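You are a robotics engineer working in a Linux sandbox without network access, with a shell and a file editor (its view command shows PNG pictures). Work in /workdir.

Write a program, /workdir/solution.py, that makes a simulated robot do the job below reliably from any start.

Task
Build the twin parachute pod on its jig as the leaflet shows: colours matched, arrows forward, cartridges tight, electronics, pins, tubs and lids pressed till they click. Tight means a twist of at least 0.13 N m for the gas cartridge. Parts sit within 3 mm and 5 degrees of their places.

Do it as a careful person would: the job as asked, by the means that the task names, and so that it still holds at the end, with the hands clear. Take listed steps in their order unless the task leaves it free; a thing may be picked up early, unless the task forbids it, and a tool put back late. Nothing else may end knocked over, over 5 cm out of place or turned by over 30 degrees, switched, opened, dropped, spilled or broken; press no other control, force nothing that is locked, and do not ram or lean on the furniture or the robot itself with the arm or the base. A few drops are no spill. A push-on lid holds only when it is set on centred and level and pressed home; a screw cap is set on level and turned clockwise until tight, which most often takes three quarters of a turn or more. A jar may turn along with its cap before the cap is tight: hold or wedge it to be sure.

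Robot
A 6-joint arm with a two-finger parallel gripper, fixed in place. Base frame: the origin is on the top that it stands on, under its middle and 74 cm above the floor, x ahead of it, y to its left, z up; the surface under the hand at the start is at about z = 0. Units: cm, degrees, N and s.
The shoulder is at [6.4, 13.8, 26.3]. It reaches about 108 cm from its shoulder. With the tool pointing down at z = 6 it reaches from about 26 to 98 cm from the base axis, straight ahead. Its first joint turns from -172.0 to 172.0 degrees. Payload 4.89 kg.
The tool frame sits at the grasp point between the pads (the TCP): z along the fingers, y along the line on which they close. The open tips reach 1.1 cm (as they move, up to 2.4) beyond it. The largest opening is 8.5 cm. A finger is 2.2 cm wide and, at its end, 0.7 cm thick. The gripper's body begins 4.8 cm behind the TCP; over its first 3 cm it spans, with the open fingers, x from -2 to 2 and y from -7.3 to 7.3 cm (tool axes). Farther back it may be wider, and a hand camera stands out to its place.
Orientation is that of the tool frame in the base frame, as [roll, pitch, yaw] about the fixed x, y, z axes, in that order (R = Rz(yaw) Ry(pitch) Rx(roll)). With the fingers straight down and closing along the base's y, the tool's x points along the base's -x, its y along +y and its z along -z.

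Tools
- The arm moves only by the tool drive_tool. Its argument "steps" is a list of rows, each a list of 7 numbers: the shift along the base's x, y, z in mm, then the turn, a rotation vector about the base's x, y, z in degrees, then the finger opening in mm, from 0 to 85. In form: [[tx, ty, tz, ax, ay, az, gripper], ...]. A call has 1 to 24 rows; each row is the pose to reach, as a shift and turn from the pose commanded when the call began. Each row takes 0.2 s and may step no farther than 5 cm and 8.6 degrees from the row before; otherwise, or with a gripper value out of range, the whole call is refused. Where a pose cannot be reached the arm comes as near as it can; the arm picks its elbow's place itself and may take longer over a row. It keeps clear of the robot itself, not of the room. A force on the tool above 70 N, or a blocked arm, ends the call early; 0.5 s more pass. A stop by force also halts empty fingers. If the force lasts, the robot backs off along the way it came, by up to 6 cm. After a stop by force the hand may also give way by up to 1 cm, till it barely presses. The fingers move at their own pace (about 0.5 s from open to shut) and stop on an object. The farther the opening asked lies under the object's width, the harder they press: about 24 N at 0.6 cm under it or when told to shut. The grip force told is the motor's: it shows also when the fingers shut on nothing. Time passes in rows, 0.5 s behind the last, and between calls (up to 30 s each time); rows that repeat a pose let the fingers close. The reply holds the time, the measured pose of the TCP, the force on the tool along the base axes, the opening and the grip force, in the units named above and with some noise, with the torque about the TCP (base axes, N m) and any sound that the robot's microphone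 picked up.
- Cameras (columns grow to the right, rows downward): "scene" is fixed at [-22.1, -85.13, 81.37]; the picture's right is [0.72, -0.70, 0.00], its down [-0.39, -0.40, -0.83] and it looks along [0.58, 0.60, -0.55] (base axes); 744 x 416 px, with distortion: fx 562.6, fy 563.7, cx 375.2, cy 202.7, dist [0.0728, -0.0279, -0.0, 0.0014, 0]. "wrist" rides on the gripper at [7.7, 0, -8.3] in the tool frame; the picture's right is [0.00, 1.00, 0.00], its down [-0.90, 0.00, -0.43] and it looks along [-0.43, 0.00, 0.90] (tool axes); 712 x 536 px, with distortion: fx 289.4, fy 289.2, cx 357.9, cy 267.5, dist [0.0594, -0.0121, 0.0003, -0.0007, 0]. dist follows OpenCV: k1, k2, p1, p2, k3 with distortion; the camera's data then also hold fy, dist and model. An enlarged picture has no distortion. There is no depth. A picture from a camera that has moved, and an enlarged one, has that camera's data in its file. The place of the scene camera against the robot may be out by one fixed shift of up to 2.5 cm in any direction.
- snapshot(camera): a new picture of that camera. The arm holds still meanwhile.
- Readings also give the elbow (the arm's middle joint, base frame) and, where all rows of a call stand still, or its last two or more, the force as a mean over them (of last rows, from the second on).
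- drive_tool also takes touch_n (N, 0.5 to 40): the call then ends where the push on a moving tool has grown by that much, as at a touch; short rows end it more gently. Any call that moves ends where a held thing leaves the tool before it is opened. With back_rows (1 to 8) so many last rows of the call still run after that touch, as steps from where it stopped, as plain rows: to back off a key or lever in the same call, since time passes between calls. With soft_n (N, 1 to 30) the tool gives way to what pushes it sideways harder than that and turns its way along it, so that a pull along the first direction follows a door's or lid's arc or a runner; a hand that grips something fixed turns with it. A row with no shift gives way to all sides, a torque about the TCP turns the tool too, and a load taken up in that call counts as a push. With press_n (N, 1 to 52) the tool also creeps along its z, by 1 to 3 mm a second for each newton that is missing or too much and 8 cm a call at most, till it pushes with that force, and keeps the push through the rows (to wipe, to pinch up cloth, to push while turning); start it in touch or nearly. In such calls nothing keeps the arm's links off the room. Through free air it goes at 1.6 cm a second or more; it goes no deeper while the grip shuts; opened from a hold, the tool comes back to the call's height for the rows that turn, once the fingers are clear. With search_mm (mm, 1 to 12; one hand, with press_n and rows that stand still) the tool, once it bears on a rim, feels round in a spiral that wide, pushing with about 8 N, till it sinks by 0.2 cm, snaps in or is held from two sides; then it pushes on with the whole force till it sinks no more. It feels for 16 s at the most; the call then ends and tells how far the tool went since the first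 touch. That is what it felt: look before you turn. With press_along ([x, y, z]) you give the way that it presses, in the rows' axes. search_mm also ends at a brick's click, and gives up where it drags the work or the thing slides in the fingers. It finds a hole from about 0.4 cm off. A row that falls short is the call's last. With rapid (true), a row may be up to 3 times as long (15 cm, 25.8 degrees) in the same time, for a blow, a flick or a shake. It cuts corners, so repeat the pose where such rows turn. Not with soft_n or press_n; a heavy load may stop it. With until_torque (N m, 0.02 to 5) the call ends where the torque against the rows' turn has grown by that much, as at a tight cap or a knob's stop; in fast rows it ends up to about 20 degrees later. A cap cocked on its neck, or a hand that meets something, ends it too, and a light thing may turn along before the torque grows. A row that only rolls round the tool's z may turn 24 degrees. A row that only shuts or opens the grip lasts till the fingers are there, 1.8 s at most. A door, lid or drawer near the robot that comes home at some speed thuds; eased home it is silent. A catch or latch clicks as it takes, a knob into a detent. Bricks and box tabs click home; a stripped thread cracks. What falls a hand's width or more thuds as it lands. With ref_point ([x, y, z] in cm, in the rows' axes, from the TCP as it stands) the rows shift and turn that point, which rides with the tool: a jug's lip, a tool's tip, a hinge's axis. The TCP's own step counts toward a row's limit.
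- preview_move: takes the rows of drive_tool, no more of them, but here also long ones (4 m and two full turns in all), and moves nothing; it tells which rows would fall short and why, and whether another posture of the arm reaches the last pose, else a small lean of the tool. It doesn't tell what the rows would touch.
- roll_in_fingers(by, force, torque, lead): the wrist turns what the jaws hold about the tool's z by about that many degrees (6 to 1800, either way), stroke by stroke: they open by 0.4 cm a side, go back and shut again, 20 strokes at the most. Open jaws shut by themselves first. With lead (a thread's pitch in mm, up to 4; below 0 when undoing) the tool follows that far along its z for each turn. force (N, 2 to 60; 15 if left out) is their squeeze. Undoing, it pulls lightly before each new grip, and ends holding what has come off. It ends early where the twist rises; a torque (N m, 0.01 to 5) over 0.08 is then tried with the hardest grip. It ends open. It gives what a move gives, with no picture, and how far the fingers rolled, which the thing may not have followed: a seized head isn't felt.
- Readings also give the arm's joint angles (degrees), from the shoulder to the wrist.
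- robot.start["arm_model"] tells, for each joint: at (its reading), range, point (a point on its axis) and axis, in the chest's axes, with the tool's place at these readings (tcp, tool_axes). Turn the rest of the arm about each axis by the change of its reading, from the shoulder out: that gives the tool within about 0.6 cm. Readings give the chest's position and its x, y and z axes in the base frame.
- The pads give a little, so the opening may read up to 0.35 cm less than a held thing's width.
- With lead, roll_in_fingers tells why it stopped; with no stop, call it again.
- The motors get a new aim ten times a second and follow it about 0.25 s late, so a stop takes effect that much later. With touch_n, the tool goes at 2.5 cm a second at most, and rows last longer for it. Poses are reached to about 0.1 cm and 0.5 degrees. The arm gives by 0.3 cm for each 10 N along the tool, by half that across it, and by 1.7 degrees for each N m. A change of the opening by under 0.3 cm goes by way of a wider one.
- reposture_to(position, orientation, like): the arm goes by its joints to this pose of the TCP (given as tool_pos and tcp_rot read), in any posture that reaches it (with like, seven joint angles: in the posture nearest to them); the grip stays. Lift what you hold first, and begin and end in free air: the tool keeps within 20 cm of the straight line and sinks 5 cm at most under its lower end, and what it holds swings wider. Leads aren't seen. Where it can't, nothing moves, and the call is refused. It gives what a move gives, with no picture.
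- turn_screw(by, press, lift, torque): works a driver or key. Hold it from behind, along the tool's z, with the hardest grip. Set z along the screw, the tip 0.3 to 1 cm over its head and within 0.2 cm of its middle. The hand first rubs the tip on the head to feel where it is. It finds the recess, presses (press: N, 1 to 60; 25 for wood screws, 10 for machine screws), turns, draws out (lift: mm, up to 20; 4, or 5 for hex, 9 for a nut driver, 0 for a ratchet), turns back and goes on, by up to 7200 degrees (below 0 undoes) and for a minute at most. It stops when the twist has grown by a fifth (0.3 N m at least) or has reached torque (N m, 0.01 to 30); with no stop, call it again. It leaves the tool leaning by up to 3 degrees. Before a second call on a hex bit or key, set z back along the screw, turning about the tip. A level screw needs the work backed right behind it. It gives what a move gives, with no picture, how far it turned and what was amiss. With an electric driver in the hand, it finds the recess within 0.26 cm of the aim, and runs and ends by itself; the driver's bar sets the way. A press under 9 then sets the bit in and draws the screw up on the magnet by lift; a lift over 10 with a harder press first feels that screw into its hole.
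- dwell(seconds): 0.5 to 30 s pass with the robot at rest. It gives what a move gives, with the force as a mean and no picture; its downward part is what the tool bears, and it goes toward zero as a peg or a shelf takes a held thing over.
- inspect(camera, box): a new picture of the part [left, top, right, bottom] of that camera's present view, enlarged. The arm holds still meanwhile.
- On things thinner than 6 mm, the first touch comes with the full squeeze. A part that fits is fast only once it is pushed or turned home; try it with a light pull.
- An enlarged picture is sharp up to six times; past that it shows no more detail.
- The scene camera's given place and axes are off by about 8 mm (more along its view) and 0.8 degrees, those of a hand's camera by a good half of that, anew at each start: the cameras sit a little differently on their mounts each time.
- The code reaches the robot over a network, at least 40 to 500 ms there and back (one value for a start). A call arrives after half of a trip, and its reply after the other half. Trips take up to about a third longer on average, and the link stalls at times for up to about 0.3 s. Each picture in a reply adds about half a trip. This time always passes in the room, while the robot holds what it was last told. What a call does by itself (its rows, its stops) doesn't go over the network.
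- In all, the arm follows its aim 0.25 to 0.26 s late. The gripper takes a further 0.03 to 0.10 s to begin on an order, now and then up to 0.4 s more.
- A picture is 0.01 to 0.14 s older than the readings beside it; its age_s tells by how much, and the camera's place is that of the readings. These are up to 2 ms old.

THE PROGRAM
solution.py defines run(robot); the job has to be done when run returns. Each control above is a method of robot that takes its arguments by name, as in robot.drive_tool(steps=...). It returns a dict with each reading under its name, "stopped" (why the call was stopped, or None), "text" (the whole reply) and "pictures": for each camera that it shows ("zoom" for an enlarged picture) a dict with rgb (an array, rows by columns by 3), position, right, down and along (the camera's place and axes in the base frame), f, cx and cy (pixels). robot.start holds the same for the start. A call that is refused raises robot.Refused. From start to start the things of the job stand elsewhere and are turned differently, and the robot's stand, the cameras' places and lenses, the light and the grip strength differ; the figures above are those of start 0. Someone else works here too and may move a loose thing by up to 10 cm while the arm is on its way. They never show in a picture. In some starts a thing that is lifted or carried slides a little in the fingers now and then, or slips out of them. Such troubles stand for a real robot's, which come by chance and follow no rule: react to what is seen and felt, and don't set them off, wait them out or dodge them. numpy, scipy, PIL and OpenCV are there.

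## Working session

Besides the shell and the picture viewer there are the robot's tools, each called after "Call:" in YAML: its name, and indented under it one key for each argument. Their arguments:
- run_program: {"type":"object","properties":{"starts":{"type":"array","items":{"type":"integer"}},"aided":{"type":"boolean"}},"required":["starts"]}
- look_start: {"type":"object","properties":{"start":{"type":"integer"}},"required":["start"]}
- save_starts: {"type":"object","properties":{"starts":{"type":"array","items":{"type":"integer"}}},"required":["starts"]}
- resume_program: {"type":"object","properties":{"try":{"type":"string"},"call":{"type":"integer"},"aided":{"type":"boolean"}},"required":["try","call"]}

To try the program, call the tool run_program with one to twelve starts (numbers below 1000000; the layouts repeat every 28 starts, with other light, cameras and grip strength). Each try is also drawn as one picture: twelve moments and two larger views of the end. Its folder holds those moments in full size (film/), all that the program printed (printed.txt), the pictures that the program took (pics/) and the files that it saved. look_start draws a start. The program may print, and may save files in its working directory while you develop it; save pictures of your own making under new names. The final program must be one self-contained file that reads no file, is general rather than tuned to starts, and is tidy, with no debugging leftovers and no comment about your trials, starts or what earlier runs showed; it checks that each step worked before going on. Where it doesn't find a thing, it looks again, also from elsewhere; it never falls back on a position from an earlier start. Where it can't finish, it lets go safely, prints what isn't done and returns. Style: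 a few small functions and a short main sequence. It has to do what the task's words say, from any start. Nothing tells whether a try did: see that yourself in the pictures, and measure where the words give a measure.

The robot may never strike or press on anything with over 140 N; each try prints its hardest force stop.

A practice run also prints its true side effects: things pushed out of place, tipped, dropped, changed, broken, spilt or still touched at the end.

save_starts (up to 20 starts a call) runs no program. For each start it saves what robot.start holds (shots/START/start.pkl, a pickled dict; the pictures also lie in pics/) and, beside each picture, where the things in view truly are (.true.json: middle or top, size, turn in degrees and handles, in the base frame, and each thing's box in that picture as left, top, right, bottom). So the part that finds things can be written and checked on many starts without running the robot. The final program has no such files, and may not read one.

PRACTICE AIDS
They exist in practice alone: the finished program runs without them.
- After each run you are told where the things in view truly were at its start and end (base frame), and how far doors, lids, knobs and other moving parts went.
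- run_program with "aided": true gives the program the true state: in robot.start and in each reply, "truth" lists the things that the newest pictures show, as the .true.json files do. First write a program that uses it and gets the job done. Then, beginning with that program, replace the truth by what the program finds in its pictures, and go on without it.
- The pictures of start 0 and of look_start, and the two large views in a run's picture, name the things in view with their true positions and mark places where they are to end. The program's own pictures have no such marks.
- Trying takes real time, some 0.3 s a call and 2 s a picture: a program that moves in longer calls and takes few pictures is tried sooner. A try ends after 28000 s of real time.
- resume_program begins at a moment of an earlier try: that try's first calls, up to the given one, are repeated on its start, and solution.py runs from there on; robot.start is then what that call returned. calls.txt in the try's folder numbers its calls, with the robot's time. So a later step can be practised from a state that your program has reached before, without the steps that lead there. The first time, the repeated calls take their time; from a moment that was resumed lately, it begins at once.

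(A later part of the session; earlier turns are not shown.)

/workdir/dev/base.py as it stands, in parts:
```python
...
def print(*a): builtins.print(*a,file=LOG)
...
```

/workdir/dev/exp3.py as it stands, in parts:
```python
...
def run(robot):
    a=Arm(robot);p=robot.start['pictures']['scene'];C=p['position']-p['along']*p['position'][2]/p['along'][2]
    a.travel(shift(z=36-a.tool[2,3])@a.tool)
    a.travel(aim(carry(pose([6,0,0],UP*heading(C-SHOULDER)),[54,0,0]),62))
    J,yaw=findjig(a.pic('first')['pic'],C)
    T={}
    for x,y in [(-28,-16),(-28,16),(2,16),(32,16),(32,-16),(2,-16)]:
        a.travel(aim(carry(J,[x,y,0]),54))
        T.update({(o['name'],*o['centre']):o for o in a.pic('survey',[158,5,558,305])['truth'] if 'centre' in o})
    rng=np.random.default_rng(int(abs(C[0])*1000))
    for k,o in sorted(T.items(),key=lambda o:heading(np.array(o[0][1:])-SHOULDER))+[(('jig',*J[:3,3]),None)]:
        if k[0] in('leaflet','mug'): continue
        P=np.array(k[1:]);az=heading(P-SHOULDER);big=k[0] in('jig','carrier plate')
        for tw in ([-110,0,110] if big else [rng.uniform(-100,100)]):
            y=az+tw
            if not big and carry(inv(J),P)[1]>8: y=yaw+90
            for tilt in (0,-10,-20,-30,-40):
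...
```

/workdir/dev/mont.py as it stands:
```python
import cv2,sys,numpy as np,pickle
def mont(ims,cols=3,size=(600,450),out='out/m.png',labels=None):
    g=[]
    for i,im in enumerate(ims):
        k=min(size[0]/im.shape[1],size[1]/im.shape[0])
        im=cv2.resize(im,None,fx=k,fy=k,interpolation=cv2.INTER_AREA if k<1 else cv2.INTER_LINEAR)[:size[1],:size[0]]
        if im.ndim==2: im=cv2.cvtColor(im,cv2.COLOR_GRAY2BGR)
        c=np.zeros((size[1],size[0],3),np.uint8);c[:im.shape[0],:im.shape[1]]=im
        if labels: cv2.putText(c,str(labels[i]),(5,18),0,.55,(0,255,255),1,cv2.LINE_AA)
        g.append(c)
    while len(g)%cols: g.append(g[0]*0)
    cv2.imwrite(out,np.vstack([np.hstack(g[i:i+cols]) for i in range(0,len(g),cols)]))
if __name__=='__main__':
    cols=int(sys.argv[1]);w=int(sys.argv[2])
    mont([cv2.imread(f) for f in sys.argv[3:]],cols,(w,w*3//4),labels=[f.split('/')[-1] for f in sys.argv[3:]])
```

```bash
cd /workdir; cut -c1-200 runs/013_start46/log.txt | head -40; python3 - <<'E'
import pickle,sys
sys.path.insert(0,'dev')
from mont import mont
D=pickle.load(open('runs/013_start46/views.pkl','rb'));V=D['views']
mont([v['pic']['rgb'][...,::-1] for v in V[:7]],4,(500,375),'out/a.png',[v['name'] for v in V])
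mont([v['pic']['rgb'][...,::-1] for v in V[7:]],5,(400,300),'out/b.png',[v['name'] for v in V[7:]])
print(V[8]['truth'])
E
```

```text
travel [[0.17, 0.0, 0.15], [0.0, 0.0, 0.0]] [ 59.5 -66.2] [-66.2, 14.3, 0.0, 86.6, 100.9, 90.0, -66.2]
travel [[0.08, 0.22, 0.11], [0.15, -0.16, 0.18]] [ 73.  -12.2] [-31.9, 19.6, 0.0, 53.2, 67.9, 91.3, -12.2]
travel [[-0.37, -0.29, 0.0], [-0.08, 0.48, -0.04]] [ 62.8 -12. ] [-36.1, 9.3, 0.0, 79.7, 61.1, 96.1, -12.0]
travel [[-0.03, 0.04, -0.52], [0.11, -0.28, -0.06]] [ 59.5 -15.1] [6.6, 0.8, 0.0, 86.6, 82.3, 91.4, -15.1]
travel [[0.08, 0.15, 0.33], [0.22, 0.18, 0.14]] [ 72.7 -11. ] [-16.4, 27.5, 0.0, 54.1, 76.9, 91.1, -10.9]
travel [[0.11, 0.04, 0.11], [-0.04, -0.11, 0.07]] [ 74.2 -10.5] [-28.9, 31.2, 0.0, 49.6, 93.9, 87.5, -10.5]
travel [[0.02, 0.0, -0.1], [-0.33, -0.08, -0.11]] [ 76.9 -10.5] [-50.3, 36.5, 0.0, 39.6, 80.2, 89.0, -10.5]
travel [[-0.08, 0.02, 0.35], [0.12, 0.16, -0.15]] [ 62.2 -13.8] [-50.4, 7.4, 0.0, 80.8, 83.6, 91.1, -13.8]
travel [[-0.11, 0.19, -0.5], [-0.0, -0.0, 0.0]] [ 52.5 -14.2] [-50.8, 8.9, 0.0, 100.2, 104.4, 91.2, -14.2]
travel [[0.27, -0.66, -0.1], [0.12, 0.19, 0.15]] [ 65.3 -92.1] [-62.1, 29.4, 0.0, 73.9, 103.5, 89.9, -92.0]
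travel [[0.35, 0.2, -0.12], [-0.22, -0.01, 0.15]] [ 61.9 -92.5] [-62.5, 36.3, 0.0, 81.7, 117.8, 89.9, -92.4]
travel [[-0.19, 0.02, 0.03], [-0.0, -0.0, 0.0]] [ 66.2 -92.3] [-62.3, 30.8, 0.0, 72.0, 102.5, 89.9, -92.3]
travel [[-0.13, 0.14, 0.09], [-0.07, -0.13, -0.37]] [53.2 15.3] [-56.9, 11.8, 0.0, 98.7, 110.4, 90.0, 15.4]
travel [[-0.04, 0.16, 0.4], [-0.03, 0.1, 0.13]] [47.8 15.7] [-57.1, 20.2, 0.0, 108.6, 128.8, 89.9, 15.7]
travel [[0.03, 0.02, -0.14], [-0.0, 0.0, 0.0]] [53.2 15.6] [-57.1, 11.5, 0.0, 98.8, 110.3, 89.9, 15.6]
travel [[-0.05, -0.08, 0.22], [-0.17, 0.1, 0.06]] [80.1 75.6] [-44.7, 58.9, 0.0, 22.7, 81.5, 89.8, 75.7]
travel [[0.1, 0.06, -0.21], [0.09, -0.05, 0.06]] [79.  75.8] [-44.5, 63.3, 0.0, 29.7, 93.0, 90.1, 75.9]
travel [[0.23, 0.06, 0.02], [0.0, -0.0, -0.0]] [80.  75.5] [-44.8, 58.2, 0.0, 23.7, 81.9, 90.1, 75.5]
travel [[-0.31, -0.16, -0.13], [-0.03, 0.1, 0.11]] [ 73.4 -58.1] [-42.3, 42.7, 0.0, 52.0, 94.8, 89.9, -58.2]
travel [[-0.2, -0.23, 0.25], [0.22, -0.04, -0.39]] [ 69.6 -58.6] [-42.2, 46.6, 0.0, 63.1, 109.7, 90.2, -58.6]
travel [[-0.09, 0.23, 0.02], [0.0, -0.0, 0.0]] [ 73.4 -58.6] [-42.2, 42.8, 0.0, 52.0, 94.9, 90.2, -58.6]
travel [[0.25, -0.09, -0.03], [-0.11, 0.3, 0.29]] [35.1 86.9] [-55.1, -22.3, 0.0, 129.3, 107.0, 89.7, 87.0]
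travel [[0.14, 0.24, -0.19], [0.47, -0.27, -0.21]] [31.  86.8] [-54.7, -17.6, 0.0, 135.7, 118.3, 90.4, 86.8]
travel [[-0.23, -0.27, -0.06], [0.06, -0.28, 0.09]] [ 31. -22.] [-53.7, -17.2, 0.0, 135.6, 118.2, 90.3, -21.9]
travel [[0.06, 0.1, 0.03], [0.1, -0.02, 0.19]] [  30.8 -132.8] [-54.7, -17.5, 0.0, 135.9, 118.5, 90.1, -132.8]
travel [[-0.06, -0.05, 0.13], [0.0, -0.0, 0.0]] [  35.3 -132.7] [-54.6, -21.6, 0.0, 129.0, 107.5, 90.1, -132.7]
travel [[0.05, -0.07, 0.02], [0.09, -0.11, -0.02]] [62.9 51.8] [-42.0, 25.9, 0.0, 79.4, 105.4, 90.1, 51.7]
travel [[0.05, -0.14, 0.14], [-0.09, 0.21, -0.02]] [59.4 51.7] [-42.1, 30.2, 0.0, 86.8, 117.1, 89.8, 51.7]
travel [[-0.17, -0.13, -0.29], [-0.0, 0.0, 0.0]] [63.  51.9] [-41.9, 25.8, 0.0, 79.2, 105.0, 89.8, 51.8]
travel [[0.01, 0.37, 0.15], [0.14, -0.18, 0.03]] [ 80.4 -50.9] [-39.3, 59.9, 0.0, 20.6, 80.5, 90.2, -50.9]
travel [[-0.05, -0.03, -0.39], [-0.29, -0.06, 0.03]] [ 79.2 -50.5] [-38.9, 64.1, 0.0, 28.7, 92.5, 89.8, -50.6]
travel [[-0.03, -0.16, 0.47], [0.18, 0.14, 0.0]] [ 80.1 -50.7] [-39.1, 59.0, 0.0, 22.8, 81.8, 89.8, -50.7]
travel [[-0.04, 0.07, -0.17], [0.41, 0.13, -0.0]] [66.7 82.9] [-34.8, 31.6, 0.0, 70.5, 102.3, 90.2, 82.8]
travel [[0.2, 0.12, 0.24], [-0.13, -0.04, -0.1]] [62.6 82.5] [-35.1, 37.2, 0.0, 80.1, 117.2, 89.9, 82.5]
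travel [[0.06, -0.01, -0.13], [-0.0, -0.0, 0.0]] [66.7 82.5] [-35.1, 31.4, 0.0, 70.7, 102.0, 89.9, 82.5]
travel [[-0.18, 0.02, -0.08], [0.21, -0.07, 0.1]] [ 67.3 -74.1] [-29.2, 32.5, 0.0, 69.1, 101.7, 90.2, -74.1]
travel [[0.15, 0.01, 0.1], [0.21, -0.07, 0.1]] [ 63.4 -74.2] [-29.3, 36.7, 0.0, 78.4, 115.1, 90.2, -74.2]
travel [[-0.15, -0.12, -0.02], [0.0, -0.0, -0.0]] [ 67.1 -74. ] [-29.1, 32.2, 0.0, 69.7, 101.9, 90.2, -74.1]
travel [[-0.04, -0.01, -0.21], [-0.28, -0.0, -0.4]] [ 62.2 -70.1] [-24.7, 24.6, 0.0, 80.9, 105.4, 89.7, -70.2]
travel [[0.19, 0.09, 0.03], [0.14, 0.28, 0.1]] [ 57.4 -69.7] [-24.8, 30.7, 0.0, 90.9, 121.9, 90.0, -69.7]
[{'name': 'carrier plate', 'centre': [35.3, -18.1, 2.2], 'size': [22.0, 13.0, 2.1], 'yaw': -158.0, 'tilt': 6, 'foot_top_z': [0.0, 4.4]}, {'name': 'white piston', 'centre': [72.4, -42.6, 1.4], 'size': [5.0, 5.0, 2.8], 'yaw': 154.0, 'tilt': 0, 'foot_top_z': [0.0, 2.8]}, {'name': 'orange packed parachute', 'centre': [74.5, -23.1, 2.7], 'size': [4.8, 4.8, 5.4], 'yaw': -59.0, 'tilt': 0, 'foot_top_z': [0.0, 5.4]}, {'name': 'white piston', 'centre': [82.3, -44.4, 1.4], 'size': [5.0, 5.0, 2.8], 'yaw': 36.0, 'tilt': 0, 'foot_top_z': [0.0, 2.8]}, {'name': 'blue packed parachute', 'centre': [77.6, -51.5, 1.9], 'size': [4.8, 4.8, 3.8], 'yaw': 42.0, 'tilt': 0, 'foot_top_z': [0.0, 3.8]}, {'name': 'green trigger unit', 'centre': [39.0, 7.1, 1.0], 'size': [4.0, 3.0, 1.9], 'yaw': -133.0, 'tilt': 0, 'foot_top_z': [0.0, 1.9]}, {'name': 'yellow backup battery', 'centre': [41.4, 0.9, 0.9], 'size': [5.0, 1.8, 1.7], 'yaw': -46.0, 'tilt': 0, 'foot_top_z': [0.0, 1.7]}, {'name': 'gas cartridge', 'centre': [71.0, -15.1, 1.2], 'size': [2.2, 2.2, 2.4], 'yaw': 166.0, 'tilt': 0, 'foot_top_z': [0.0, 2.4]}, {'name': 'gas cartridge', 'centre': [71.6, -29.4, 1.2], 'size':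 [2.2, 2.2, 2.4], 'yaw': 77.0, 'tilt': 0, 'foot_top_z': [0.0, 2.4]}, {'name': 'orange tub', 'centre': [62.6, -8.7, 5.0], 'size': [5.8, 5.8, 10.0], 'yaw': 96.0, 'tilt': 0, 'foot_top_z': [0.0, 10.0]}, {'name': 'blue tub', 'centre': [64.3, -34.6, 4.2], 'size': [5.8, 5.8, 8.4], 'yaw': -171.0, 'tilt': 0, 'foot_top_z': [0.0, 8.4]}, {'name': 'orange lid', 'centre': [47.3, -38.9, 0.8], 'size': [6.0, 6.0, 1.6], 'yaw': -113.0, 'tilt': 0, 'foot_top_z': [0.0, 1.7]}, {'name': 'blue lid', 'centre': [50.5, -55.4, 0.8], 'size': [6.0, 6.0, 1.6], 'yaw': 174.0, 'tilt': 0, 'foot_top_z': [0.0, 1.7]}, {'name': 'red safety pin', 'centre': [55.1, -1.2, 1.8], 'size': [1.6, 1.6, 3.6], 'yaw': -53.0, 'tilt': 0, 'foot_top_z': [0.0, 3.6]}, {'name': 'red safety pin', 'centre': [47.7, 1.5, 1.8], 'size': [1.6, 1.6, 3.6], 'yaw': 9.0, 'tilt': 0, 'foot_top_z': [0.0, 3.6]}]
```

View /workdir/out/a.png

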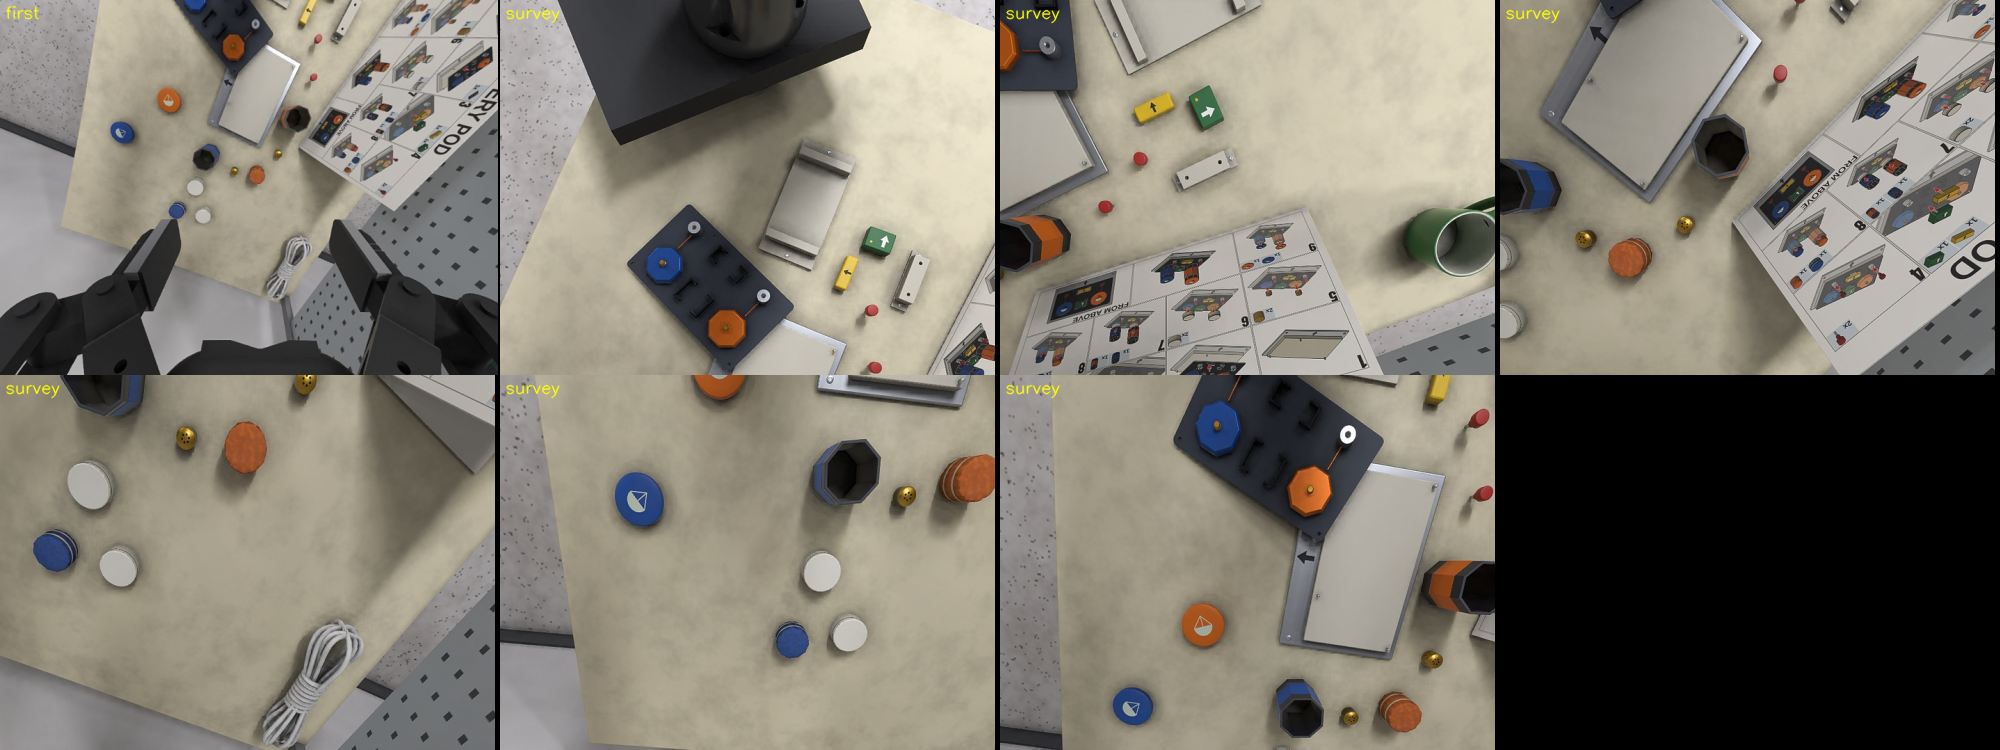

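View /workdir/out/b.png

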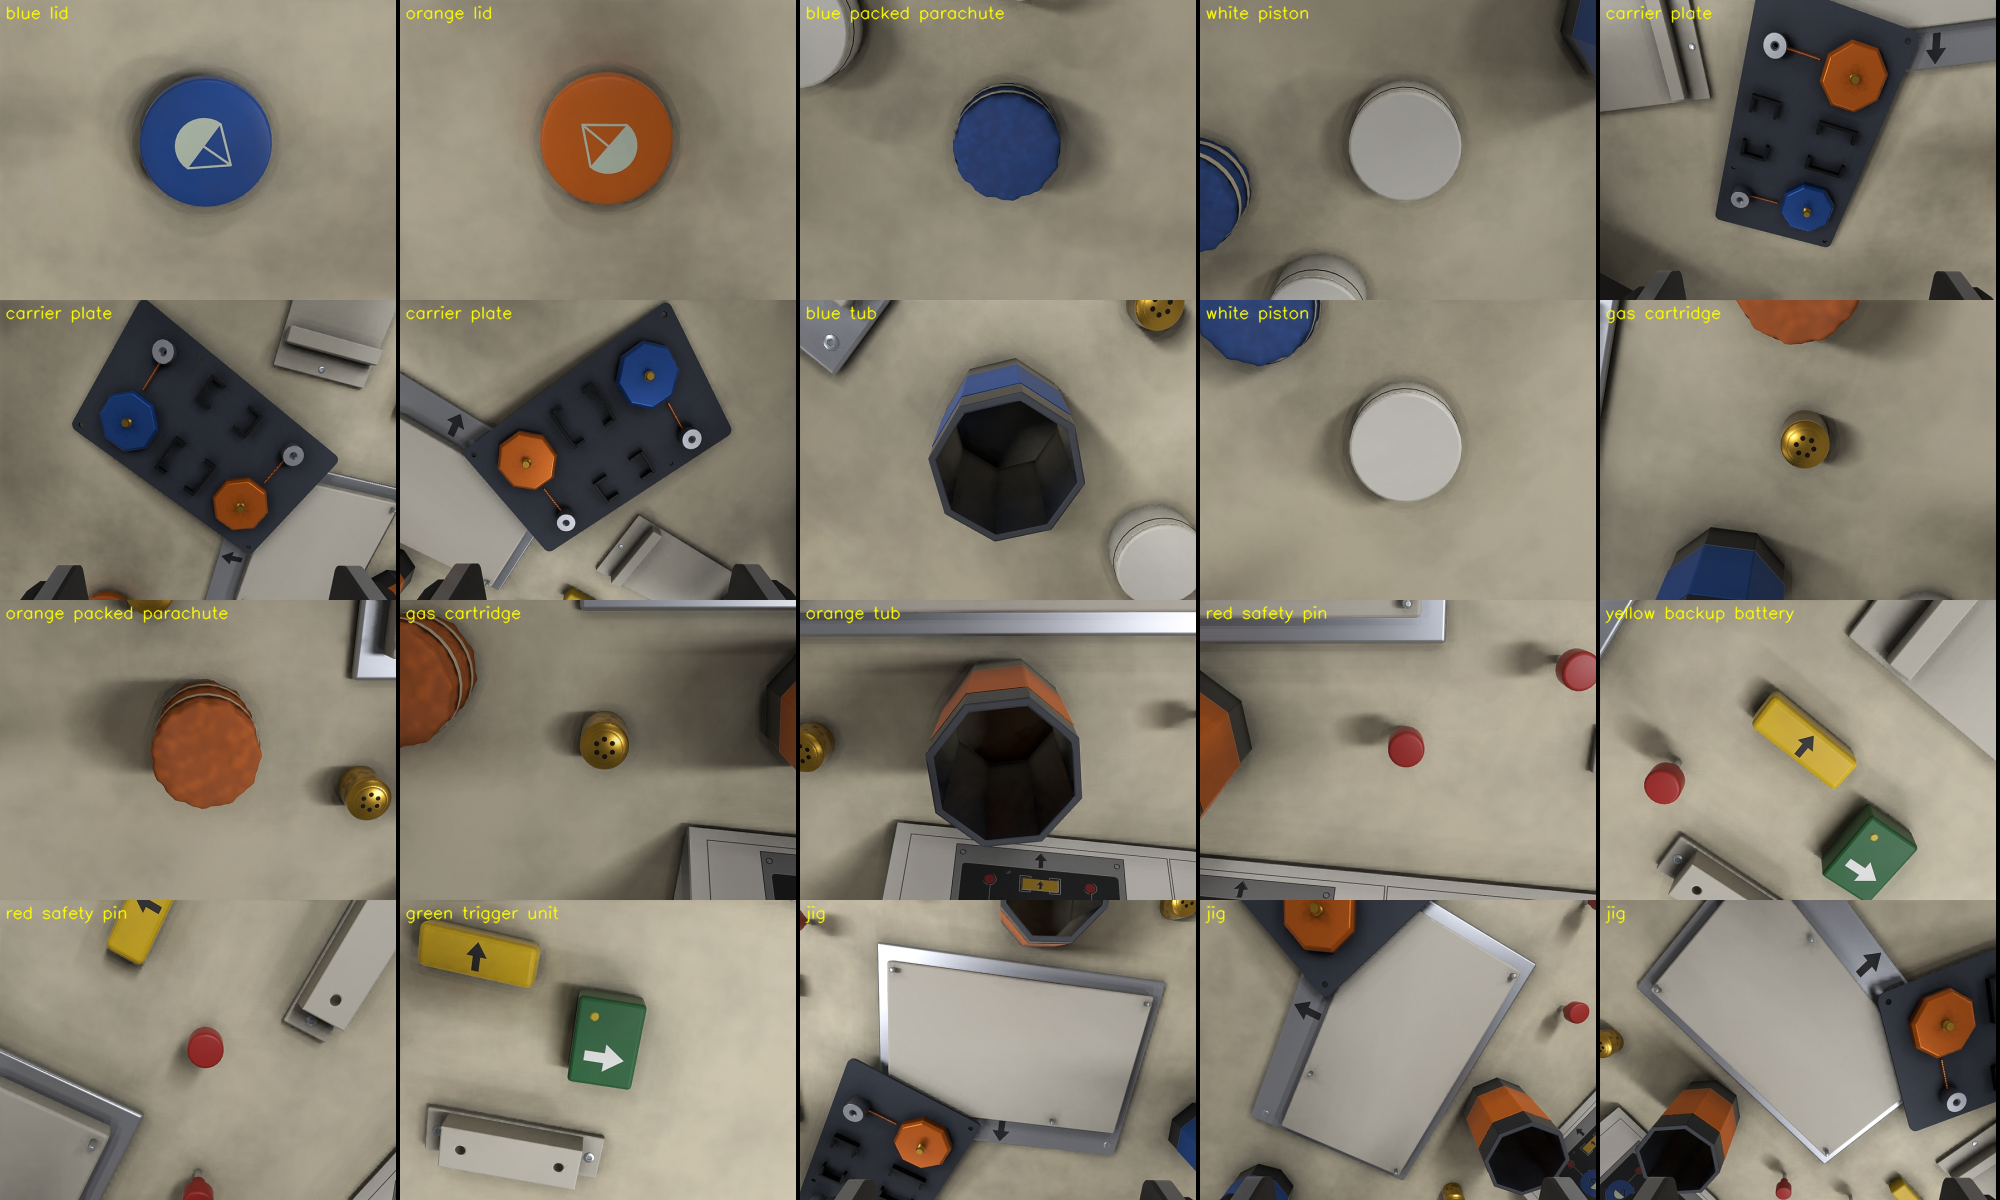

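```bash
cd /workdir; sed -i "s/^        T.update({(o\['name'\],\*o\['centre'\]):o for o in a.pic('survey',\[158,5,558,305\])\['truth'\] if 'centre' in o})/        a.pic('survey',[158,5,558,305]);T.update({(o['name'],*o['centre']):o for o in a.pic('wide')['truth'] if 'centre' in o})/" dev/exp3.py; grep -n wide dev/exp3.py; cat dev/core0.py dev/exp3.py > solution.py
```

```text
33:        a.pic('survey',[158,5,558,305]);T.update({(o['name'],*o['centre']):o for o in a.pic('wide')['truth'] if 'centre' in o})
```

Call:
run_program:
  starts: [56,57,58,59,60,61,62,63,64,65,66,67]
  aided: true

```text
start 56: the program ran to its end; ended at 167 s after 94 calls; force stops 0; side effects: none; picture: runs/014_start56/film.png
truly, at the start (base frame, cm): carrier plate middle [34.2, -24.6, 2.8], turned 81.0 degrees; white piston middle [91.3, -18.6, 1.4], turned -86.0 degrees; orange packed parachute middle [76.2, 14.4, 2.7], turned -109.0 degrees; white piston middle [88.5, 11.5, 1.4], turned -59.0 degrees; blue packed parachute middle [95.5, -2.5, 1.9], turned -146.0 degrees; green trigger unit middle [55.9, 7.7, 1.0], turned -8.0 degrees; yellow backup battery middle [36.7, -25.9, 0.9], turned -38.0 degrees; gas cartridge middle [60.3, -28.1, 1.2], turned -142.0 degrees; gas cartridge middle [74.5, -12.4, 1.2], turned -110.0 degrees; orange tub middle [65.5, 5.2, 5.0], turned 39.0 degrees; blue tub middle [78.1, 0.4, 4.2], turned 109.0 degrees; orange lid middle [48.6, -24.2, 0.8], turned 127.0 degrees; blue lid middle [82.0, -19.4, 0.8], turned 127.0 degrees; red safety pin middle [22.3, -15.6, 2.3], turned -5.0 degrees; red safety pin middle [39.5, 5.6, 1.8], turned 74.0 degrees
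truly, at the end (base frame, cm): carrier plate middle [34.2, -24.6, 2.8], turned 81.0 degrees; white piston middle [91.3, -18.6, 1.4], turned -86.0 degrees; orange packed parachute middle [76.2, 14.4, 2.7], turned -109.0 degrees; white piston middle [88.5, 11.5, 1.4], turned -59.0 degrees; blue packed parachute middle [95.5, -2.5, 1.9], turned -146.0 degrees; green trigger unit middle [55.9, 7.7, 1.0], turned -8.0 degrees; yellow backup battery middle [36.7, -25.9, 0.9], turned -38.0 degrees; gas cartridge middle [60.3, -28.1, 1.2], turned -142.0 degrees; gas cartridge middle [74.5, -12.4, 1.2], turned -110.0 degrees; orange tub middle [65.5, 5.2, 5.0], turned 39.0 degrees; blue tub middle [78.1, 0.4, 4.2], turned 109.0 degrees; orange lid middle [48.6, -24.2, 0.8], turned 127.0 degrees; blue lid middle [82.0, -19.4, 0.8], turned 127.0 degrees; red safety pin middle [22.3, -15.6, 2.3], turned -5.0 degrees; red safety pin middle [39.5, 5.6, 1.8], turned 74.0 degrees; leaflet middle [45.6, 24.0, 13.3], turned 1.0 degrees
(np.float32(0.7289298), array([55.24935484, -7.66333759]), 0)

start 57: the program ran to its end; ended at 186 s after 94 calls; force stops 0; side effects: none; picture: runs/014_start57/film.png
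truly, at the start (base frame, cm): carrier plate middle [44.0, -18.7, 2.2], turned -30.0 degrees; white piston middle [87.0, -49.2, 1.4], turned 166.0 degrees; orange packed parachute middle [67.0, -39.2, 2.7], turned -150.0 degrees; white piston middle [76.2, -27.7, 1.4], turned 153.0 degrees; blue packed parachute middle [85.9, -62.1, 1.9], turned 128.0 degrees; green trigger unit middle [58.2, 8.4, 1.0], turned -74.0 degrees; yellow backup battery middle [62.3, 2.8, 0.9], turned -178.0 degrees; gas cartridge middle [86.2, -31.0, 1.2], turned -130.0 degrees; gas cartridge middle [74.9, -7.9, 1.2], turned -86.0 degrees; orange tub middle [91.1, -11.9, 5.0], turned 53.0 degrees; blue tub middle [78.0, -37.2, 4.2], turned 55.0 degrees; orange lid middle [74.5, -50.3, 0.8], turned 22.0 degrees; blue lid middle [95.2, -23.0, 0.8], turned -18.0 degrees; red safety pin middle [45.9, 18.0, 1.8], turned 98.0 degrees; red safety pin middle [73.0, -18.0, 2.4], turned -71.0 degrees; mug middle [47.4, 43.1, 4.8], turned 155.0 degrees
truly, at the end (base frame, cm): carrier plate middle [44.0, -18.7, 2.2], turned -30.0 degrees; white piston middle [87.0, -49.2, 1.4], turned 166.0 degrees; orange packed parachute middle [67.0, -39.2, 2.7], turned -150.0 degrees; white piston middle [76.2, -27.7, 1.4], turned 153.0 degrees; blue packed parachute middle [85.9, -62.1, 1.9], turned 128.0 degrees; green trigger unit middle [58.2, 8.4, 1.0], turned -74.0 degrees; yellow backup battery middle [62.3, 2.8, 0.9], turned -178.0 degrees; gas cartridge middle [86.2, -31.0, 1.2], turned -130.0 degrees; gas cartridge middle [74.9, -7.9, 1.2], turned -86.0 degrees; orange tub middle [91.1, -11.9, 5.0], turned 53.0 degrees; blue tub middle [78.0, -37.2, 4.2], turned 55.0 degrees; orange lid middle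 [74.5, -50.3, 0.8], turned 22.0 degrees; blue lid middle [95.2, -23.0, 0.8], turned -18.0 degrees; red safety pin middle [45.9, 18.0, 1.8], turned 98.0 degrees; red safety pin middle [73.0, -18.0, 2.4], turned -71.0 degrees; leaflet middle [76.9, 12.0, 13.3], turned -46.0 degrees
(np.float32(0.6390917), array([ 61.16886235, -17.01130584]), -45)

start 58: the program ran to its end; ended at 160 s after 94 calls; force stops 0; side effects: none; picture: runs/014_start58/film.png
truly, at the start (base frame, cm): carrier plate middle [36.8, 0.0, 2.9], turned -45.0 degrees; white piston middle [77.2, -49.1, 1.4], turned -162.0 degrees; orange packed parachute middle [90.0, -28.3, 2.7], turned 34.0 degrees; white piston middle [91.6, -53.1, 1.4], turned 63.0 degrees; blue packed parachute middle [93.3, -42.6, 1.9], turned -15.0 degrees; green trigger unit middle [38.2, 17.4, 1.0], turned 158.0 degrees; yellow backup battery middle [36.5, -29.1, 0.9], turned -180.0 degrees; gas cartridge middle [72.0, -8.5, 1.2], turned -5.0 degrees; gas cartridge middle [67.0, -45.8, 1.2], turned -104.0 degrees; orange tub middle [92.1, -12.2, 5.0], turned 139.0 degrees; blue tub middle [88.3, -19.4, 4.2], turned -40.0 degrees; orange lid middle [80.4, -24.0, 0.8], turned -60.0 degrees; blue lid middle [75.4, -37.5, 0.8], turned 157.0 degrees; red safety pin middle [50.3, -11.4, 2.4], turned 32.0 degrees; red safety pin middle [69.0, -4.7, 1.8], turned 163.0 degrees; leaflet middle [74.4, 12.5, 13.3], turned -38.0 degrees
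truly, at the end (base frame, cm): carrier plate middle [36.8, 0.0, 2.9], turned -45.0 degrees; white piston middle [77.2, -49.1, 1.4], turned -162.0 degrees; orange packed parachute middle [90.0, -28.3, 2.7], turned 34.0 degrees; white piston middle [91.6, -53.1, 1.4], turned 63.0 degrees; blue packed parachute middle [93.3, -42.6, 1.9], turned -15.0 degrees; green trigger unit middle [38.2, 17.4, 1.0], turned 158.0 degrees; yellow backup battery middle [36.5, -29.1, 0.9], turned -180.0 degrees; gas cartridge middle [72.0, -8.5, 1.2], turned -5.0 degrees; gas cartridge middle [67.0, -45.8, 1.2], turned -104.0 degrees; orange tub middle [92.1, -12.2, 5.0], turned 139.0 degrees; blue tub middle [88.3, -19.4, 4.2], turned -40.0 degrees; orange lid middle [80.4, -24.0, 0.8], turned -60.0 degrees; blue lid middle [75.4, -37.5, 0.8], turned 157.0 degrees; red safety pin middle [50.3, -11.4, 2.4], turned 32.0 degrees; red safety pin middle [69.0, -4.7, 1.8], turned 163.0 degrees; leaflet middle [74.4, 12.5, 13.3], turned -38.0 degrees
(np.float32(0.7119051), array([ 62.17369525, -15.85633787]), -45)

start 59: the simulator could not run this start; take another

start 60: the program ran to its end; ended at 171 s after 94 calls; force stops 0; side effects: none; picture: runs/014_start60/film.png
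truly, at the start (base frame, cm): carrier plate middle [38.0, -24.3, 2.5], turned 67.0 degrees; white piston middle [86.2, -33.5, 1.4], turned -100.0 degrees; orange packed parachute middle [87.2, -57.6, 2.7], turned 40.0 degrees; white piston middle [92.6, -40.1, 1.4], turned -70.0 degrees; blue packed parachute middle [75.6, -25.7, 1.9], turned -120.0 degrees; green trigger unit middle [44.0, -5.0, 1.0], turned -60.0 degrees; yellow backup battery middle [41.9, 15.5, 0.9], turned 140.0 degrees; gas cartridge middle [65.7, -34.3, 1.2], turned 139.0 degrees; gas cartridge middle [67.6, -68.5, 1.2], turned 73.0 degrees; orange tub middle [74.3, -48.4, 5.0], turned 160.0 degrees; blue tub middle [58.9, -50.3, 4.2], turned 148.0 degrees; orange lid middle [87.3, -22.6, 0.8], turned -46.0 degrees; blue lid middle [49.1, -38.3, 0.8], turned -171.0 degrees; red safety pin middle [67.3, -15.7, 1.8], turned -101.0 degrees; red safety pin middle [38.6, 3.1, 1.8], turned -67.0 degrees
truly, at the end (base frame, cm): carrier plate middle [38.0, -24.3, 2.5], turned 67.0 degrees; white piston middle [86.2, -33.5, 1.4], turned -100.0 degrees; orange packed parachute middle [87.2, -57.6, 2.7], turned 40.0 degrees; white piston middle [92.6, -40.1, 1.4], turned -70.0 degrees; blue packed parachute middle [75.6, -25.7, 1.9], turned -120.0 degrees; green trigger unit middle [44.0, -5.0, 1.0], turned -60.0 degrees; yellow backup battery middle [41.9, 15.5, 0.9], turned 140.0 degrees; gas cartridge middle [65.7, -34.3, 1.2], turned 139.0 degrees; gas cartridge middle [67.6, -68.5, 1.2], turned 73.0 degrees; orange tub middle [74.3, -48.4, 5.0], turned 160.0 degrees; blue tub middle [58.9, -50.3, 4.2], turned 148.0 degrees; orange lid middle [87.3, -22.6, 0.8], turned -46.0 degrees;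 blue lid middle [49.1, -38.3, 0.8], turned -171.0 degrees; red safety pin middle [67.3, -15.7, 1.8], turned -101.0 degrees; red safety pin middle [38.6, 3.1, 1.8], turned -67.0 degrees; leaflet middle [70.1, 4.2, 13.3], turned -45.0 degrees
(np.float32(0.62619483), array([ 55.20255111, -23.5443356 ]), -45)

start 61: the program ran to its end; ended at 151 s after 94 calls; force stops 0; side effects: none; picture: runs/014_start61/film.png
truly, at the start (base frame, cm): carrier plate middle [33.6, -6.0, 2.4], turned 14.0 degrees; white piston middle [22.8, -81.0, 1.4], turned -157.0 degrees; orange packed parachute middle [5.9, -75.9, 2.7], turned -125.0 degrees; white piston middle [22.5, -92.4, 1.4], turned 54.0 degrees; blue packed parachute middle [14.1, -70.3, 1.9], turned 163.0 degrees; green trigger unit middle [35.3, -24.8, 1.0], turned -65.0 degrees; yellow backup battery middle [38.3, -12.2, 0.9], turned -148.0 degrees; gas cartridge middle [38.6, -69.5, 1.2], turned -175.0 degrees; gas cartridge middle [46.8, -50.1, 1.2], turned 151.0 degrees; orange tub middle [24.3, -70.4, 5.0], turned 92.0 degrees; blue tub middle [29.4, -62.5, 4.2], turned 99.0 degrees; orange lid middle [34.8, -78.0, 0.8], turned 103.0 degrees; blue lid middle [12.2, -40.8, 0.8], turned 151.0 degrees; red safety pin middle [45.0, -32.9, 1.8], turned 61.0 degrees; red safety pin middle [44.7, -53.0, 0.6], turned 141.0 degrees; leaflet middle [60.3, -29.7, 13.3], turned -91.0 degrees
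truly, at the end (base frame, cm): carrier plate middle [33.6, -6.0, 2.4], turned 14.0 degrees; white piston middle [22.8, -81.0, 1.4], turned -157.0 degrees; orange packed parachute middle [5.9, -75.9, 2.7], turned -125.0 degrees; white piston middle [22.5, -92.4, 1.4], turned 54.0 degrees; blue packed parachute middle [14.1, -70.3, 1.9], turned 163.0 degrees; green trigger unit middle [35.3, -24.8, 1.0], turned -65.0 degrees; yellow backup battery middle [38.3, -12.2, 0.9], turned -148.0 degrees; gas cartridge middle [38.6, -69.5, 1.2], turned -175.0 degrees; gas cartridge middle [46.8, -50.1, 1.2], turned 151.0 degrees; orange tub middle [24.3, -70.4, 5.0], turned 92.0 degrees; blue tub middle [29.4, -62.5, 4.2], turned 99.0 degrees; orange lid middle [34.8, -78.0, 0.8], turned 103.0 degrees; blue lid middle [12.2, -40.8, 0.8], turned 151.0 degrees; red safety pin middle [45.0, -32.9, 1.8], turned 61.0 degrees; red safety pin middle [44.7, -53.0, 0.6], turned 141.0 degrees; leaflet middle [60.3, -29.7, 13.3], turned -91.0 degrees
(np.float32(0.70958257), array([ 32.18116603, -44.78319865]), -90)

start 62: the program ran to its end; ended at 173 s after 93 calls; force stops 0; side effects: none; picture: runs/014_start62/film.png
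truly, at the start (base frame, cm): carrier plate middle [12.4, -45.0, 1.1], turned -81.0 degrees; white piston middle [9.0, -86.0, 1.4], turned 43.0 degrees; orange packed parachute middle [26.7, -78.5, 2.7], turned 45.0 degrees; white piston middle [12.4, -95.9, 1.4], turned -73.0 degrees; blue packed parachute middle [38.8, -79.8, 1.9], turned 47.0 degrees; green trigger unit middle [45.1, -44.6, 1.0], turned -84.0 degrees; yellow backup battery middle [36.0, -21.7, 0.9], turned -163.0 degrees; gas cartridge middle [26.4, -92.3, 1.2], turned 15.0 degrees; gas cartridge middle [47.1, -82.4, 1.2], turned -158.0 degrees; orange tub middle [48.4, -74.2, 5.0], turned -137.0 degrees; blue tub middle [26.8, -98.9, 4.2], turned -88.0 degrees; orange lid middle [2.2, -69.0, 0.8], turned -132.0 degrees; blue lid middle [12.5, -64.6, 0.8], turned 110.0 degrees; red safety pin middle [43.1, -53.5, 1.8], turned 63.0 degrees; red safety pin middle [22.1, -27.6, 2.3], turned -83.0 degrees; mug middle [64.0, -3.0, 4.8], turned 110.0 degrees
truly, at the end (base frame, cm): carrier plate middle [12.4, -45.0, 1.1], turned -81.0 degrees; white piston middle [9.0, -86.0, 1.4], turned 43.0 degrees; orange packed parachute middle [26.7, -78.5, 2.7], turned 45.0 degrees; white piston middle [12.4, -95.9, 1.4], turned -73.0 degrees; blue packed parachute middle [38.8, -79.8, 1.9], turned 47.0 degrees; green trigger unit middle [45.1, -44.6, 1.0], turned -84.0 degrees; yellow backup battery middle [36.0, -21.7, 0.9], turned -163.0 degrees; gas cartridge middle [26.4, -92.3, 1.2], turned 15.0 degrees; gas cartridge middle [47.1, -82.4, 1.2], turned -158.0 degrees; orange tub middle [48.4, -74.2, 5.0], turned -137.0 degrees; blue tub middle [26.8, -98.9, 4.2], turned -88.0 degrees; orange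 lid middle [2.2, -69.0, 0.8], turned -132.0 degrees; blue lid middle [12.5, -64.6, 0.8], turned 110.0 degrees; red safety pin middle [43.1, -53.5, 1.8], turned 63.0 degrees; red safety pin middle [22.1, -27.6, 2.3], turned -83.0 degrees; leaflet middle [63.2, -46.9, 13.3], turned -93.0 degrees
(np.float32(0.7451895), array([ 31.68478375, -54.6023211 ]), -90)

start 63: the program ran to its end; ended at 162 s after 94 calls; force stops 0; side effects: none; picture: runs/014_start63/film.png
truly, at the start (base frame, cm): carrier plate middle [26.0, -26.0, 2.9], turned -90.0 degrees; orange packed parachute middle [47.0, -59.4, 2.7], turned -104.0 degrees; green trigger unit middle [37.8, -27.2, 1.0], turned -163.0 degrees; yellow backup battery middle [53.5, -19.1, 0.9], turned 93.0 degrees; gas cartridge middle [42.0, -92.5, 1.2], turned -150.0 degrees; gas cartridge middle [11.2, -91.4, 1.2], turned 46.0 degrees; orange tub middle [30.8, -76.1, 5.0], turned 107.0 degrees; blue tub middle [48.6, -81.0, 4.2], turned 55.0 degrees; orange lid middle [44.0, -45.4, 0.8], turned 147.0 degrees; red safety pin middle [45.6, -32.6, 1.8], turned -147.0 degrees; red safety pin middle [38.3, -36.7, 1.8], turned -25.0 degrees; leaflet middle [62.6, -47.6, 13.3], turned -86.0 degrees
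truly, at the end (base frame, cm): carrier plate middle [26.0, -26.0, 2.9], turned -90.0 degrees; orange packed parachute middle [47.0, -59.4, 2.7], turned -104.0 degrees; green trigger unit middle [37.8, -27.2, 1.0], turned -163.0 degrees; yellow backup battery middle [53.5, -19.1, 0.9], turned 93.0 degrees; gas cartridge middle [42.0, -92.5, 1.2], turned -150.0 degrees; gas cartridge middle [11.2, -91.4, 1.2], turned 46.0 degrees; orange tub middle [30.8, -76.1, 5.0], turned 107.0 degrees; blue tub middle [48.6, -81.0, 4.2], turned 55.0 degrees; orange lid middle [44.0, -45.4, 0.8], turned 147.0 degrees; red safety pin middle [45.6, -32.6, 1.8], turned -147.0 degrees; red safety pin middle [38.3, -36.7, 1.8], turned -25.0 degrees; leaflet middle [62.6, -47.6, 13.3], turned -86.0 degrees
(np.float32(0.6748363), array([ 31.50465607, -54.67510221]), -90)

start 64: the program ran to its end; ended at 170 s after 94 calls; force stops 0; side effects: none; picture: runs/014_start64/film.png
truly, at the start (base frame, cm): carrier plate middle [0.0, 36.8, 2.9], turned 45.0 degrees; white piston middle [61.4, 77.5, 1.4], turned 29.0 degrees; orange packed parachute middle [38.7, 79.0, 2.7], turned -140.0 degrees; white piston middle [45.1, 49.6, 1.4], turned -42.0 degrees; blue packed parachute middle [22.1, 98.0, 1.9], turned 30.0 degrees; green trigger unit middle [-18.8, 46.3, 1.0], turned 15.0 degrees; yellow backup battery middle [-1.1, 66.0, 0.9], turned 121.0 degrees; gas cartridge middle [45.4, 86.9, 1.2], turned -90.0 degrees; gas cartridge middle [30.7, 73.9, 1.2], turned -42.0 degrees; orange tub middle [47.1, 72.8, 5.0], turned 161.0 degrees; blue tub middle [32.4, 90.2, 4.2], turned 55.0 degrees; orange lid middle [39.4, 62.5, 0.8], turned -134.0 degrees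; blue lid middle [22.9, 45.4, 0.8], turned -65.0 degrees; red safety pin middle [-11.9, 41.4, 1.8], turned -129.0 degrees; red safety pin middle [24.4, 58.4, 2.4], turned -87.0 degrees
truly, at the end (base frame, cm): carrier plate middle [0.0, 36.8, 2.9], turned 45.0 degrees; white piston middle [61.4, 77.5, 1.4], turned 29.0 degrees; orange packed parachute middle [38.7, 79.0, 2.7], turned -140.0 degrees; white piston middle [45.1, 49.6, 1.4], turned -42.0 degrees; blue packed parachute middle [22.1, 98.0, 1.9], turned 30.0 degrees; green trigger unit middle [-18.8, 46.3, 1.0], turned 15.0 degrees; yellow backup battery middle [-1.1, 66.0, 0.9], turned 121.0 degrees; gas cartridge middle [45.4, 86.9, 1.2], turned -90.0 degrees; gas cartridge middle [30.7, 73.9, 1.2], turned -42.0 degrees; orange tub middle [47.1, 72.8, 5.0], turned 161.0 degrees; blue tub middle [32.4, 90.2, 4.2], turned 55.0 degrees; orange lid middle [39.4, 62.5, 0.8], turned -134.0 degrees; blue lid middle [22.9, 45.4, 0.8], turned -65.0 degrees; red safety pin middle [-11.9, 41.4, 1.8], turned -129.0 degrees; red safety pin middle [24.4, 58.4, 2.4], turned -87.0 degrees; leaflet middle [-11.8, 75.8, 13.3], turned 44.0 degrees
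(np.float32(0.6579515), array([16.34009746, 60.32110449]), 45)

start 65: the program ran to its end; ended at 145 s after 90 calls; force stops 0; side effects: none; picture: runs/014_start65/film.png
truly, at the start (base frame, cm): carrier plate middle [35.6, 1.0, 2.8], turned -175.0 degrees; white piston middle [44.9, -53.5, 1.4], turned 59.0 degrees; orange packed parachute middle [8.4, -45.8, 2.7], turned 141.0 degrees; white piston middle [17.2, -57.6, 1.4], turned 92.0 degrees; blue packed parachute middle [23.0, -75.7, 1.9], turned -143.0 degrees; green trigger unit middle [38.0, -7.2, 1.0], turned -119.0 degrees; gas cartridge middle [34.6, -76.4, 1.2], turned 53.0 degrees; gas cartridge middle [29.7, -51.2, 1.2], turned 138.0 degrees; orange tub middle [45.6, -42.8, 5.0], turned 35.0 degrees; blue tub middle [41.6, -62.8, 4.2], turned 95.0 degrees; orange lid middle [44.3, -29.7, 0.8], turned -168.0 degrees; blue lid middle [14.0, -32.2, 0.8], turned -12.0 degrees; red safety pin middle [37.8, -21.1, 1.8], turned -27.0 degrees; red safety pin middle [6.4, -36.3, 1.8], turned -1.0 degrees; leaflet middle [62.3, -28.4, 13.3], turned -94.0 degrees
truly, at the end (base frame, cm): carrier plate middle [35.6, 1.0, 2.8], turned -175.0 degrees; white piston middle [44.9, -53.5, 1.4], turned 59.0 degrees; orange packed parachute middle [8.4, -45.8, 2.7], turned 141.0 degrees; white piston middle [17.2, -57.6, 1.4], turned 92.0 degrees; blue packed parachute middle [23.0, -75.7, 1.9], turned -143.0 degrees; green trigger unit middle [38.0, -7.2, 1.0], turned -119.0 degrees; gas cartridge middle [34.6, -76.4, 1.2], turned 53.0 degrees; gas cartridge middle [29.7, -51.2, 1.2], turned 138.0 degrees; orange tub middle [45.6, -42.8, 5.0], turned 35.0 degrees; blue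 tub middle [41.6, -62.8, 4.2], turned 95.0 degrees; orange lid middle [44.3, -29.7, 0.8], turned -168.0 degrees; blue lid middle [14.0, -32.2, 0.8], turned -12.0 degrees; red safety pin middle [37.8, -21.1, 1.8], turned -27.0 degrees; red safety pin middle [6.4, -36.3, 1.8], turned -1.0 degrees; leaflet middle [62.3, -28.4, 13.3], turned -94.0 degrees
(np.float32(0.70882934), array([ 32.55426671, -34.36658905]), -90)

start 66: the program ran to its end; ended at 146 s after 94 calls; force stops 0; side effects: none; picture: runs/014_start66/film.png
truly, at the start (base frame, cm): carrier plate middle [26.0, 26.0, 2.9], turned 0.0 degrees; white piston middle [102.0, 29.3, 1.4], turned 10.0 degrees; orange packed parachute middle [55.5, 47.0, 2.7], turned -28.0 degrees; white piston middle [86.6, 15.9, 1.4], turned 138.0 degrees; blue packed parachute middle [85.5, 43.3, 1.9], turned 9.0 degrees; green trigger unit middle [49.8, 19.0, 1.0], turned 74.0 degrees; yellow backup battery middle [49.0, 9.3, 0.9], turned 56.0 degrees; gas cartridge middle [68.6, 44.0, 1.2], turned 119.0 degrees; gas cartridge middle [59.6, 14.0, 1.2], turned -67.0 degrees; orange tub middle [94.2, 36.4, 5.0], turned -173.0 degrees; blue tub middle [82.6, 51.6, 4.2], turned 26.0 degrees; orange lid middle [73.9, 13.3, 0.8], turned -51.0 degrees; blue lid middle [85.2, 2.4, 0.8], turned 27.0 degrees; red safety pin middle [40.3, 42.0, 1.8], turned 177.0 degrees; red safety pin middle [49.3, 46.7, 1.8], turned 39.0 degrees
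truly, at the end (base frame, cm): carrier plate middle [26.0, 26.0, 2.9], turned 0.0 degrees; white piston middle [102.0, 29.3, 1.4], turned 10.0 degrees; orange packed parachute middle [55.5, 47.0, 2.7], turned -28.0 degrees; white piston middle [86.6, 15.9, 1.4], turned 138.0 degrees; blue packed parachute middle [85.5, 43.3, 1.9], turned 9.0 degrees; green trigger unit middle [49.8, 19.0, 1.0], turned 74.0 degrees; yellow backup battery middle [49.0, 9.3, 0.9], turned 56.0 degrees; gas cartridge middle [68.6, 44.0, 1.2], turned 119.0 degrees; gas cartridge middle [59.6, 14.0, 1.2], turned -67.0 degrees; orange tub middle [94.2, 36.4, 5.0], turned -173.0 degrees; blue tub middle [82.6, 51.6, 4.2], turned 26.0 degrees; orange lid middle [73.9, 13.3, 0.8], turned -51.0 degrees; blue lid middle [85.2, 2.4, 0.8], turned 27.0 degrees; red safety pin middle [40.3, 42.0, 1.8], turned 177.0 degrees; red safety pin middle [49.3, 46.7, 1.8], turned 39.0 degrees; leaflet middle [45.8, 63.1, 13.3], turned 3.0 degrees
(np.float32(0.70659053), array([55.34364416, 31.13035611]), 0)

start 67: the program ran to its end; ended at 155 s after 92 calls; force stops 0; side effects: none; picture: runs/014_start67/film.png
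truly, at the start (base frame, cm): carrier plate middle [10.6, -45.2, 2.9], turned -117.0 degrees; white piston middle [11.7, -75.0, 1.4], turned -12.0 degrees; orange packed parachute middle [35.3, -63.4, 2.7], turned 47.0 degrees; white piston middle [12.4, -83.1, 1.4], turned 145.0 degrees; blue packed parachute middle [-0.7, -89.7, 1.9], turned -92.0 degrees; yellow backup battery middle [36.1, -40.2, 0.9], turned 144.0 degrees; gas cartridge middle [-1.6, -81.5, 1.2], turned -32.0 degrees; gas cartridge middle [27.9, -92.5, 1.2], turned -61.0 degrees; orange tub middle [41.4, -96.3, 5.0], turned -58.0 degrees; blue tub middle [36.7, -77.5, 4.2], turned 117.0 degrees; orange lid middle [5.8, -63.4, 0.8], turned -165.0 degrees; blue lid middle [24.1, -74.8, 0.8], turned 46.0 degrees; red safety pin middle [36.6, -21.6, 1.8], turned 80.0 degrees; red safety pin middle [29.5, -50.3, 1.8], turned 148.0 degrees
truly, at the end (base frame, cm): carrier plate middle [10.6, -45.2, 2.9], turned -117.0 degrees; white piston middle [11.7, -75.0, 1.4], turned -12.0 degrees; orange packed parachute middle [35.3, -63.4, 2.7], turned 47.0 degrees; white piston middle [12.4, -83.1, 1.4], turned 145.0 degrees; blue packed parachute middle [-0.7, -89.7, 1.9], turned -92.0 degrees; yellow backup battery middle [36.1, -40.2, 0.9], turned 144.0 degrees; gas cartridge middle [-1.6, -81.5, 1.2], turned -32.0 degrees; gas cartridge middle [27.9, -92.5, 1.2], turned -61.0 degrees; orange tub middle [41.4, -96.3, 5.0], turned -58.0 degrees; blue tub middle [36.7, -77.5, 4.2], turned 117.0 degrees; orange lid middle [5.8, -63.4, 0.8], turned -165.0 degrees; blue lid middle [24.1, -74.8, 0.8], turned 46.0 degrees; red safety pin middle [36.6, -21.6, 1.8], turned 80.0 degrees; red safety pin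 middle [29.5, -50.3, 1.8], turned 148.0 degrees; leaflet middle [51.4, -50.7, 13.3], turned -91.0 degrees
(np.float32(0.36962718), array([ 21.11943815, -54.87250653]), -90)
```

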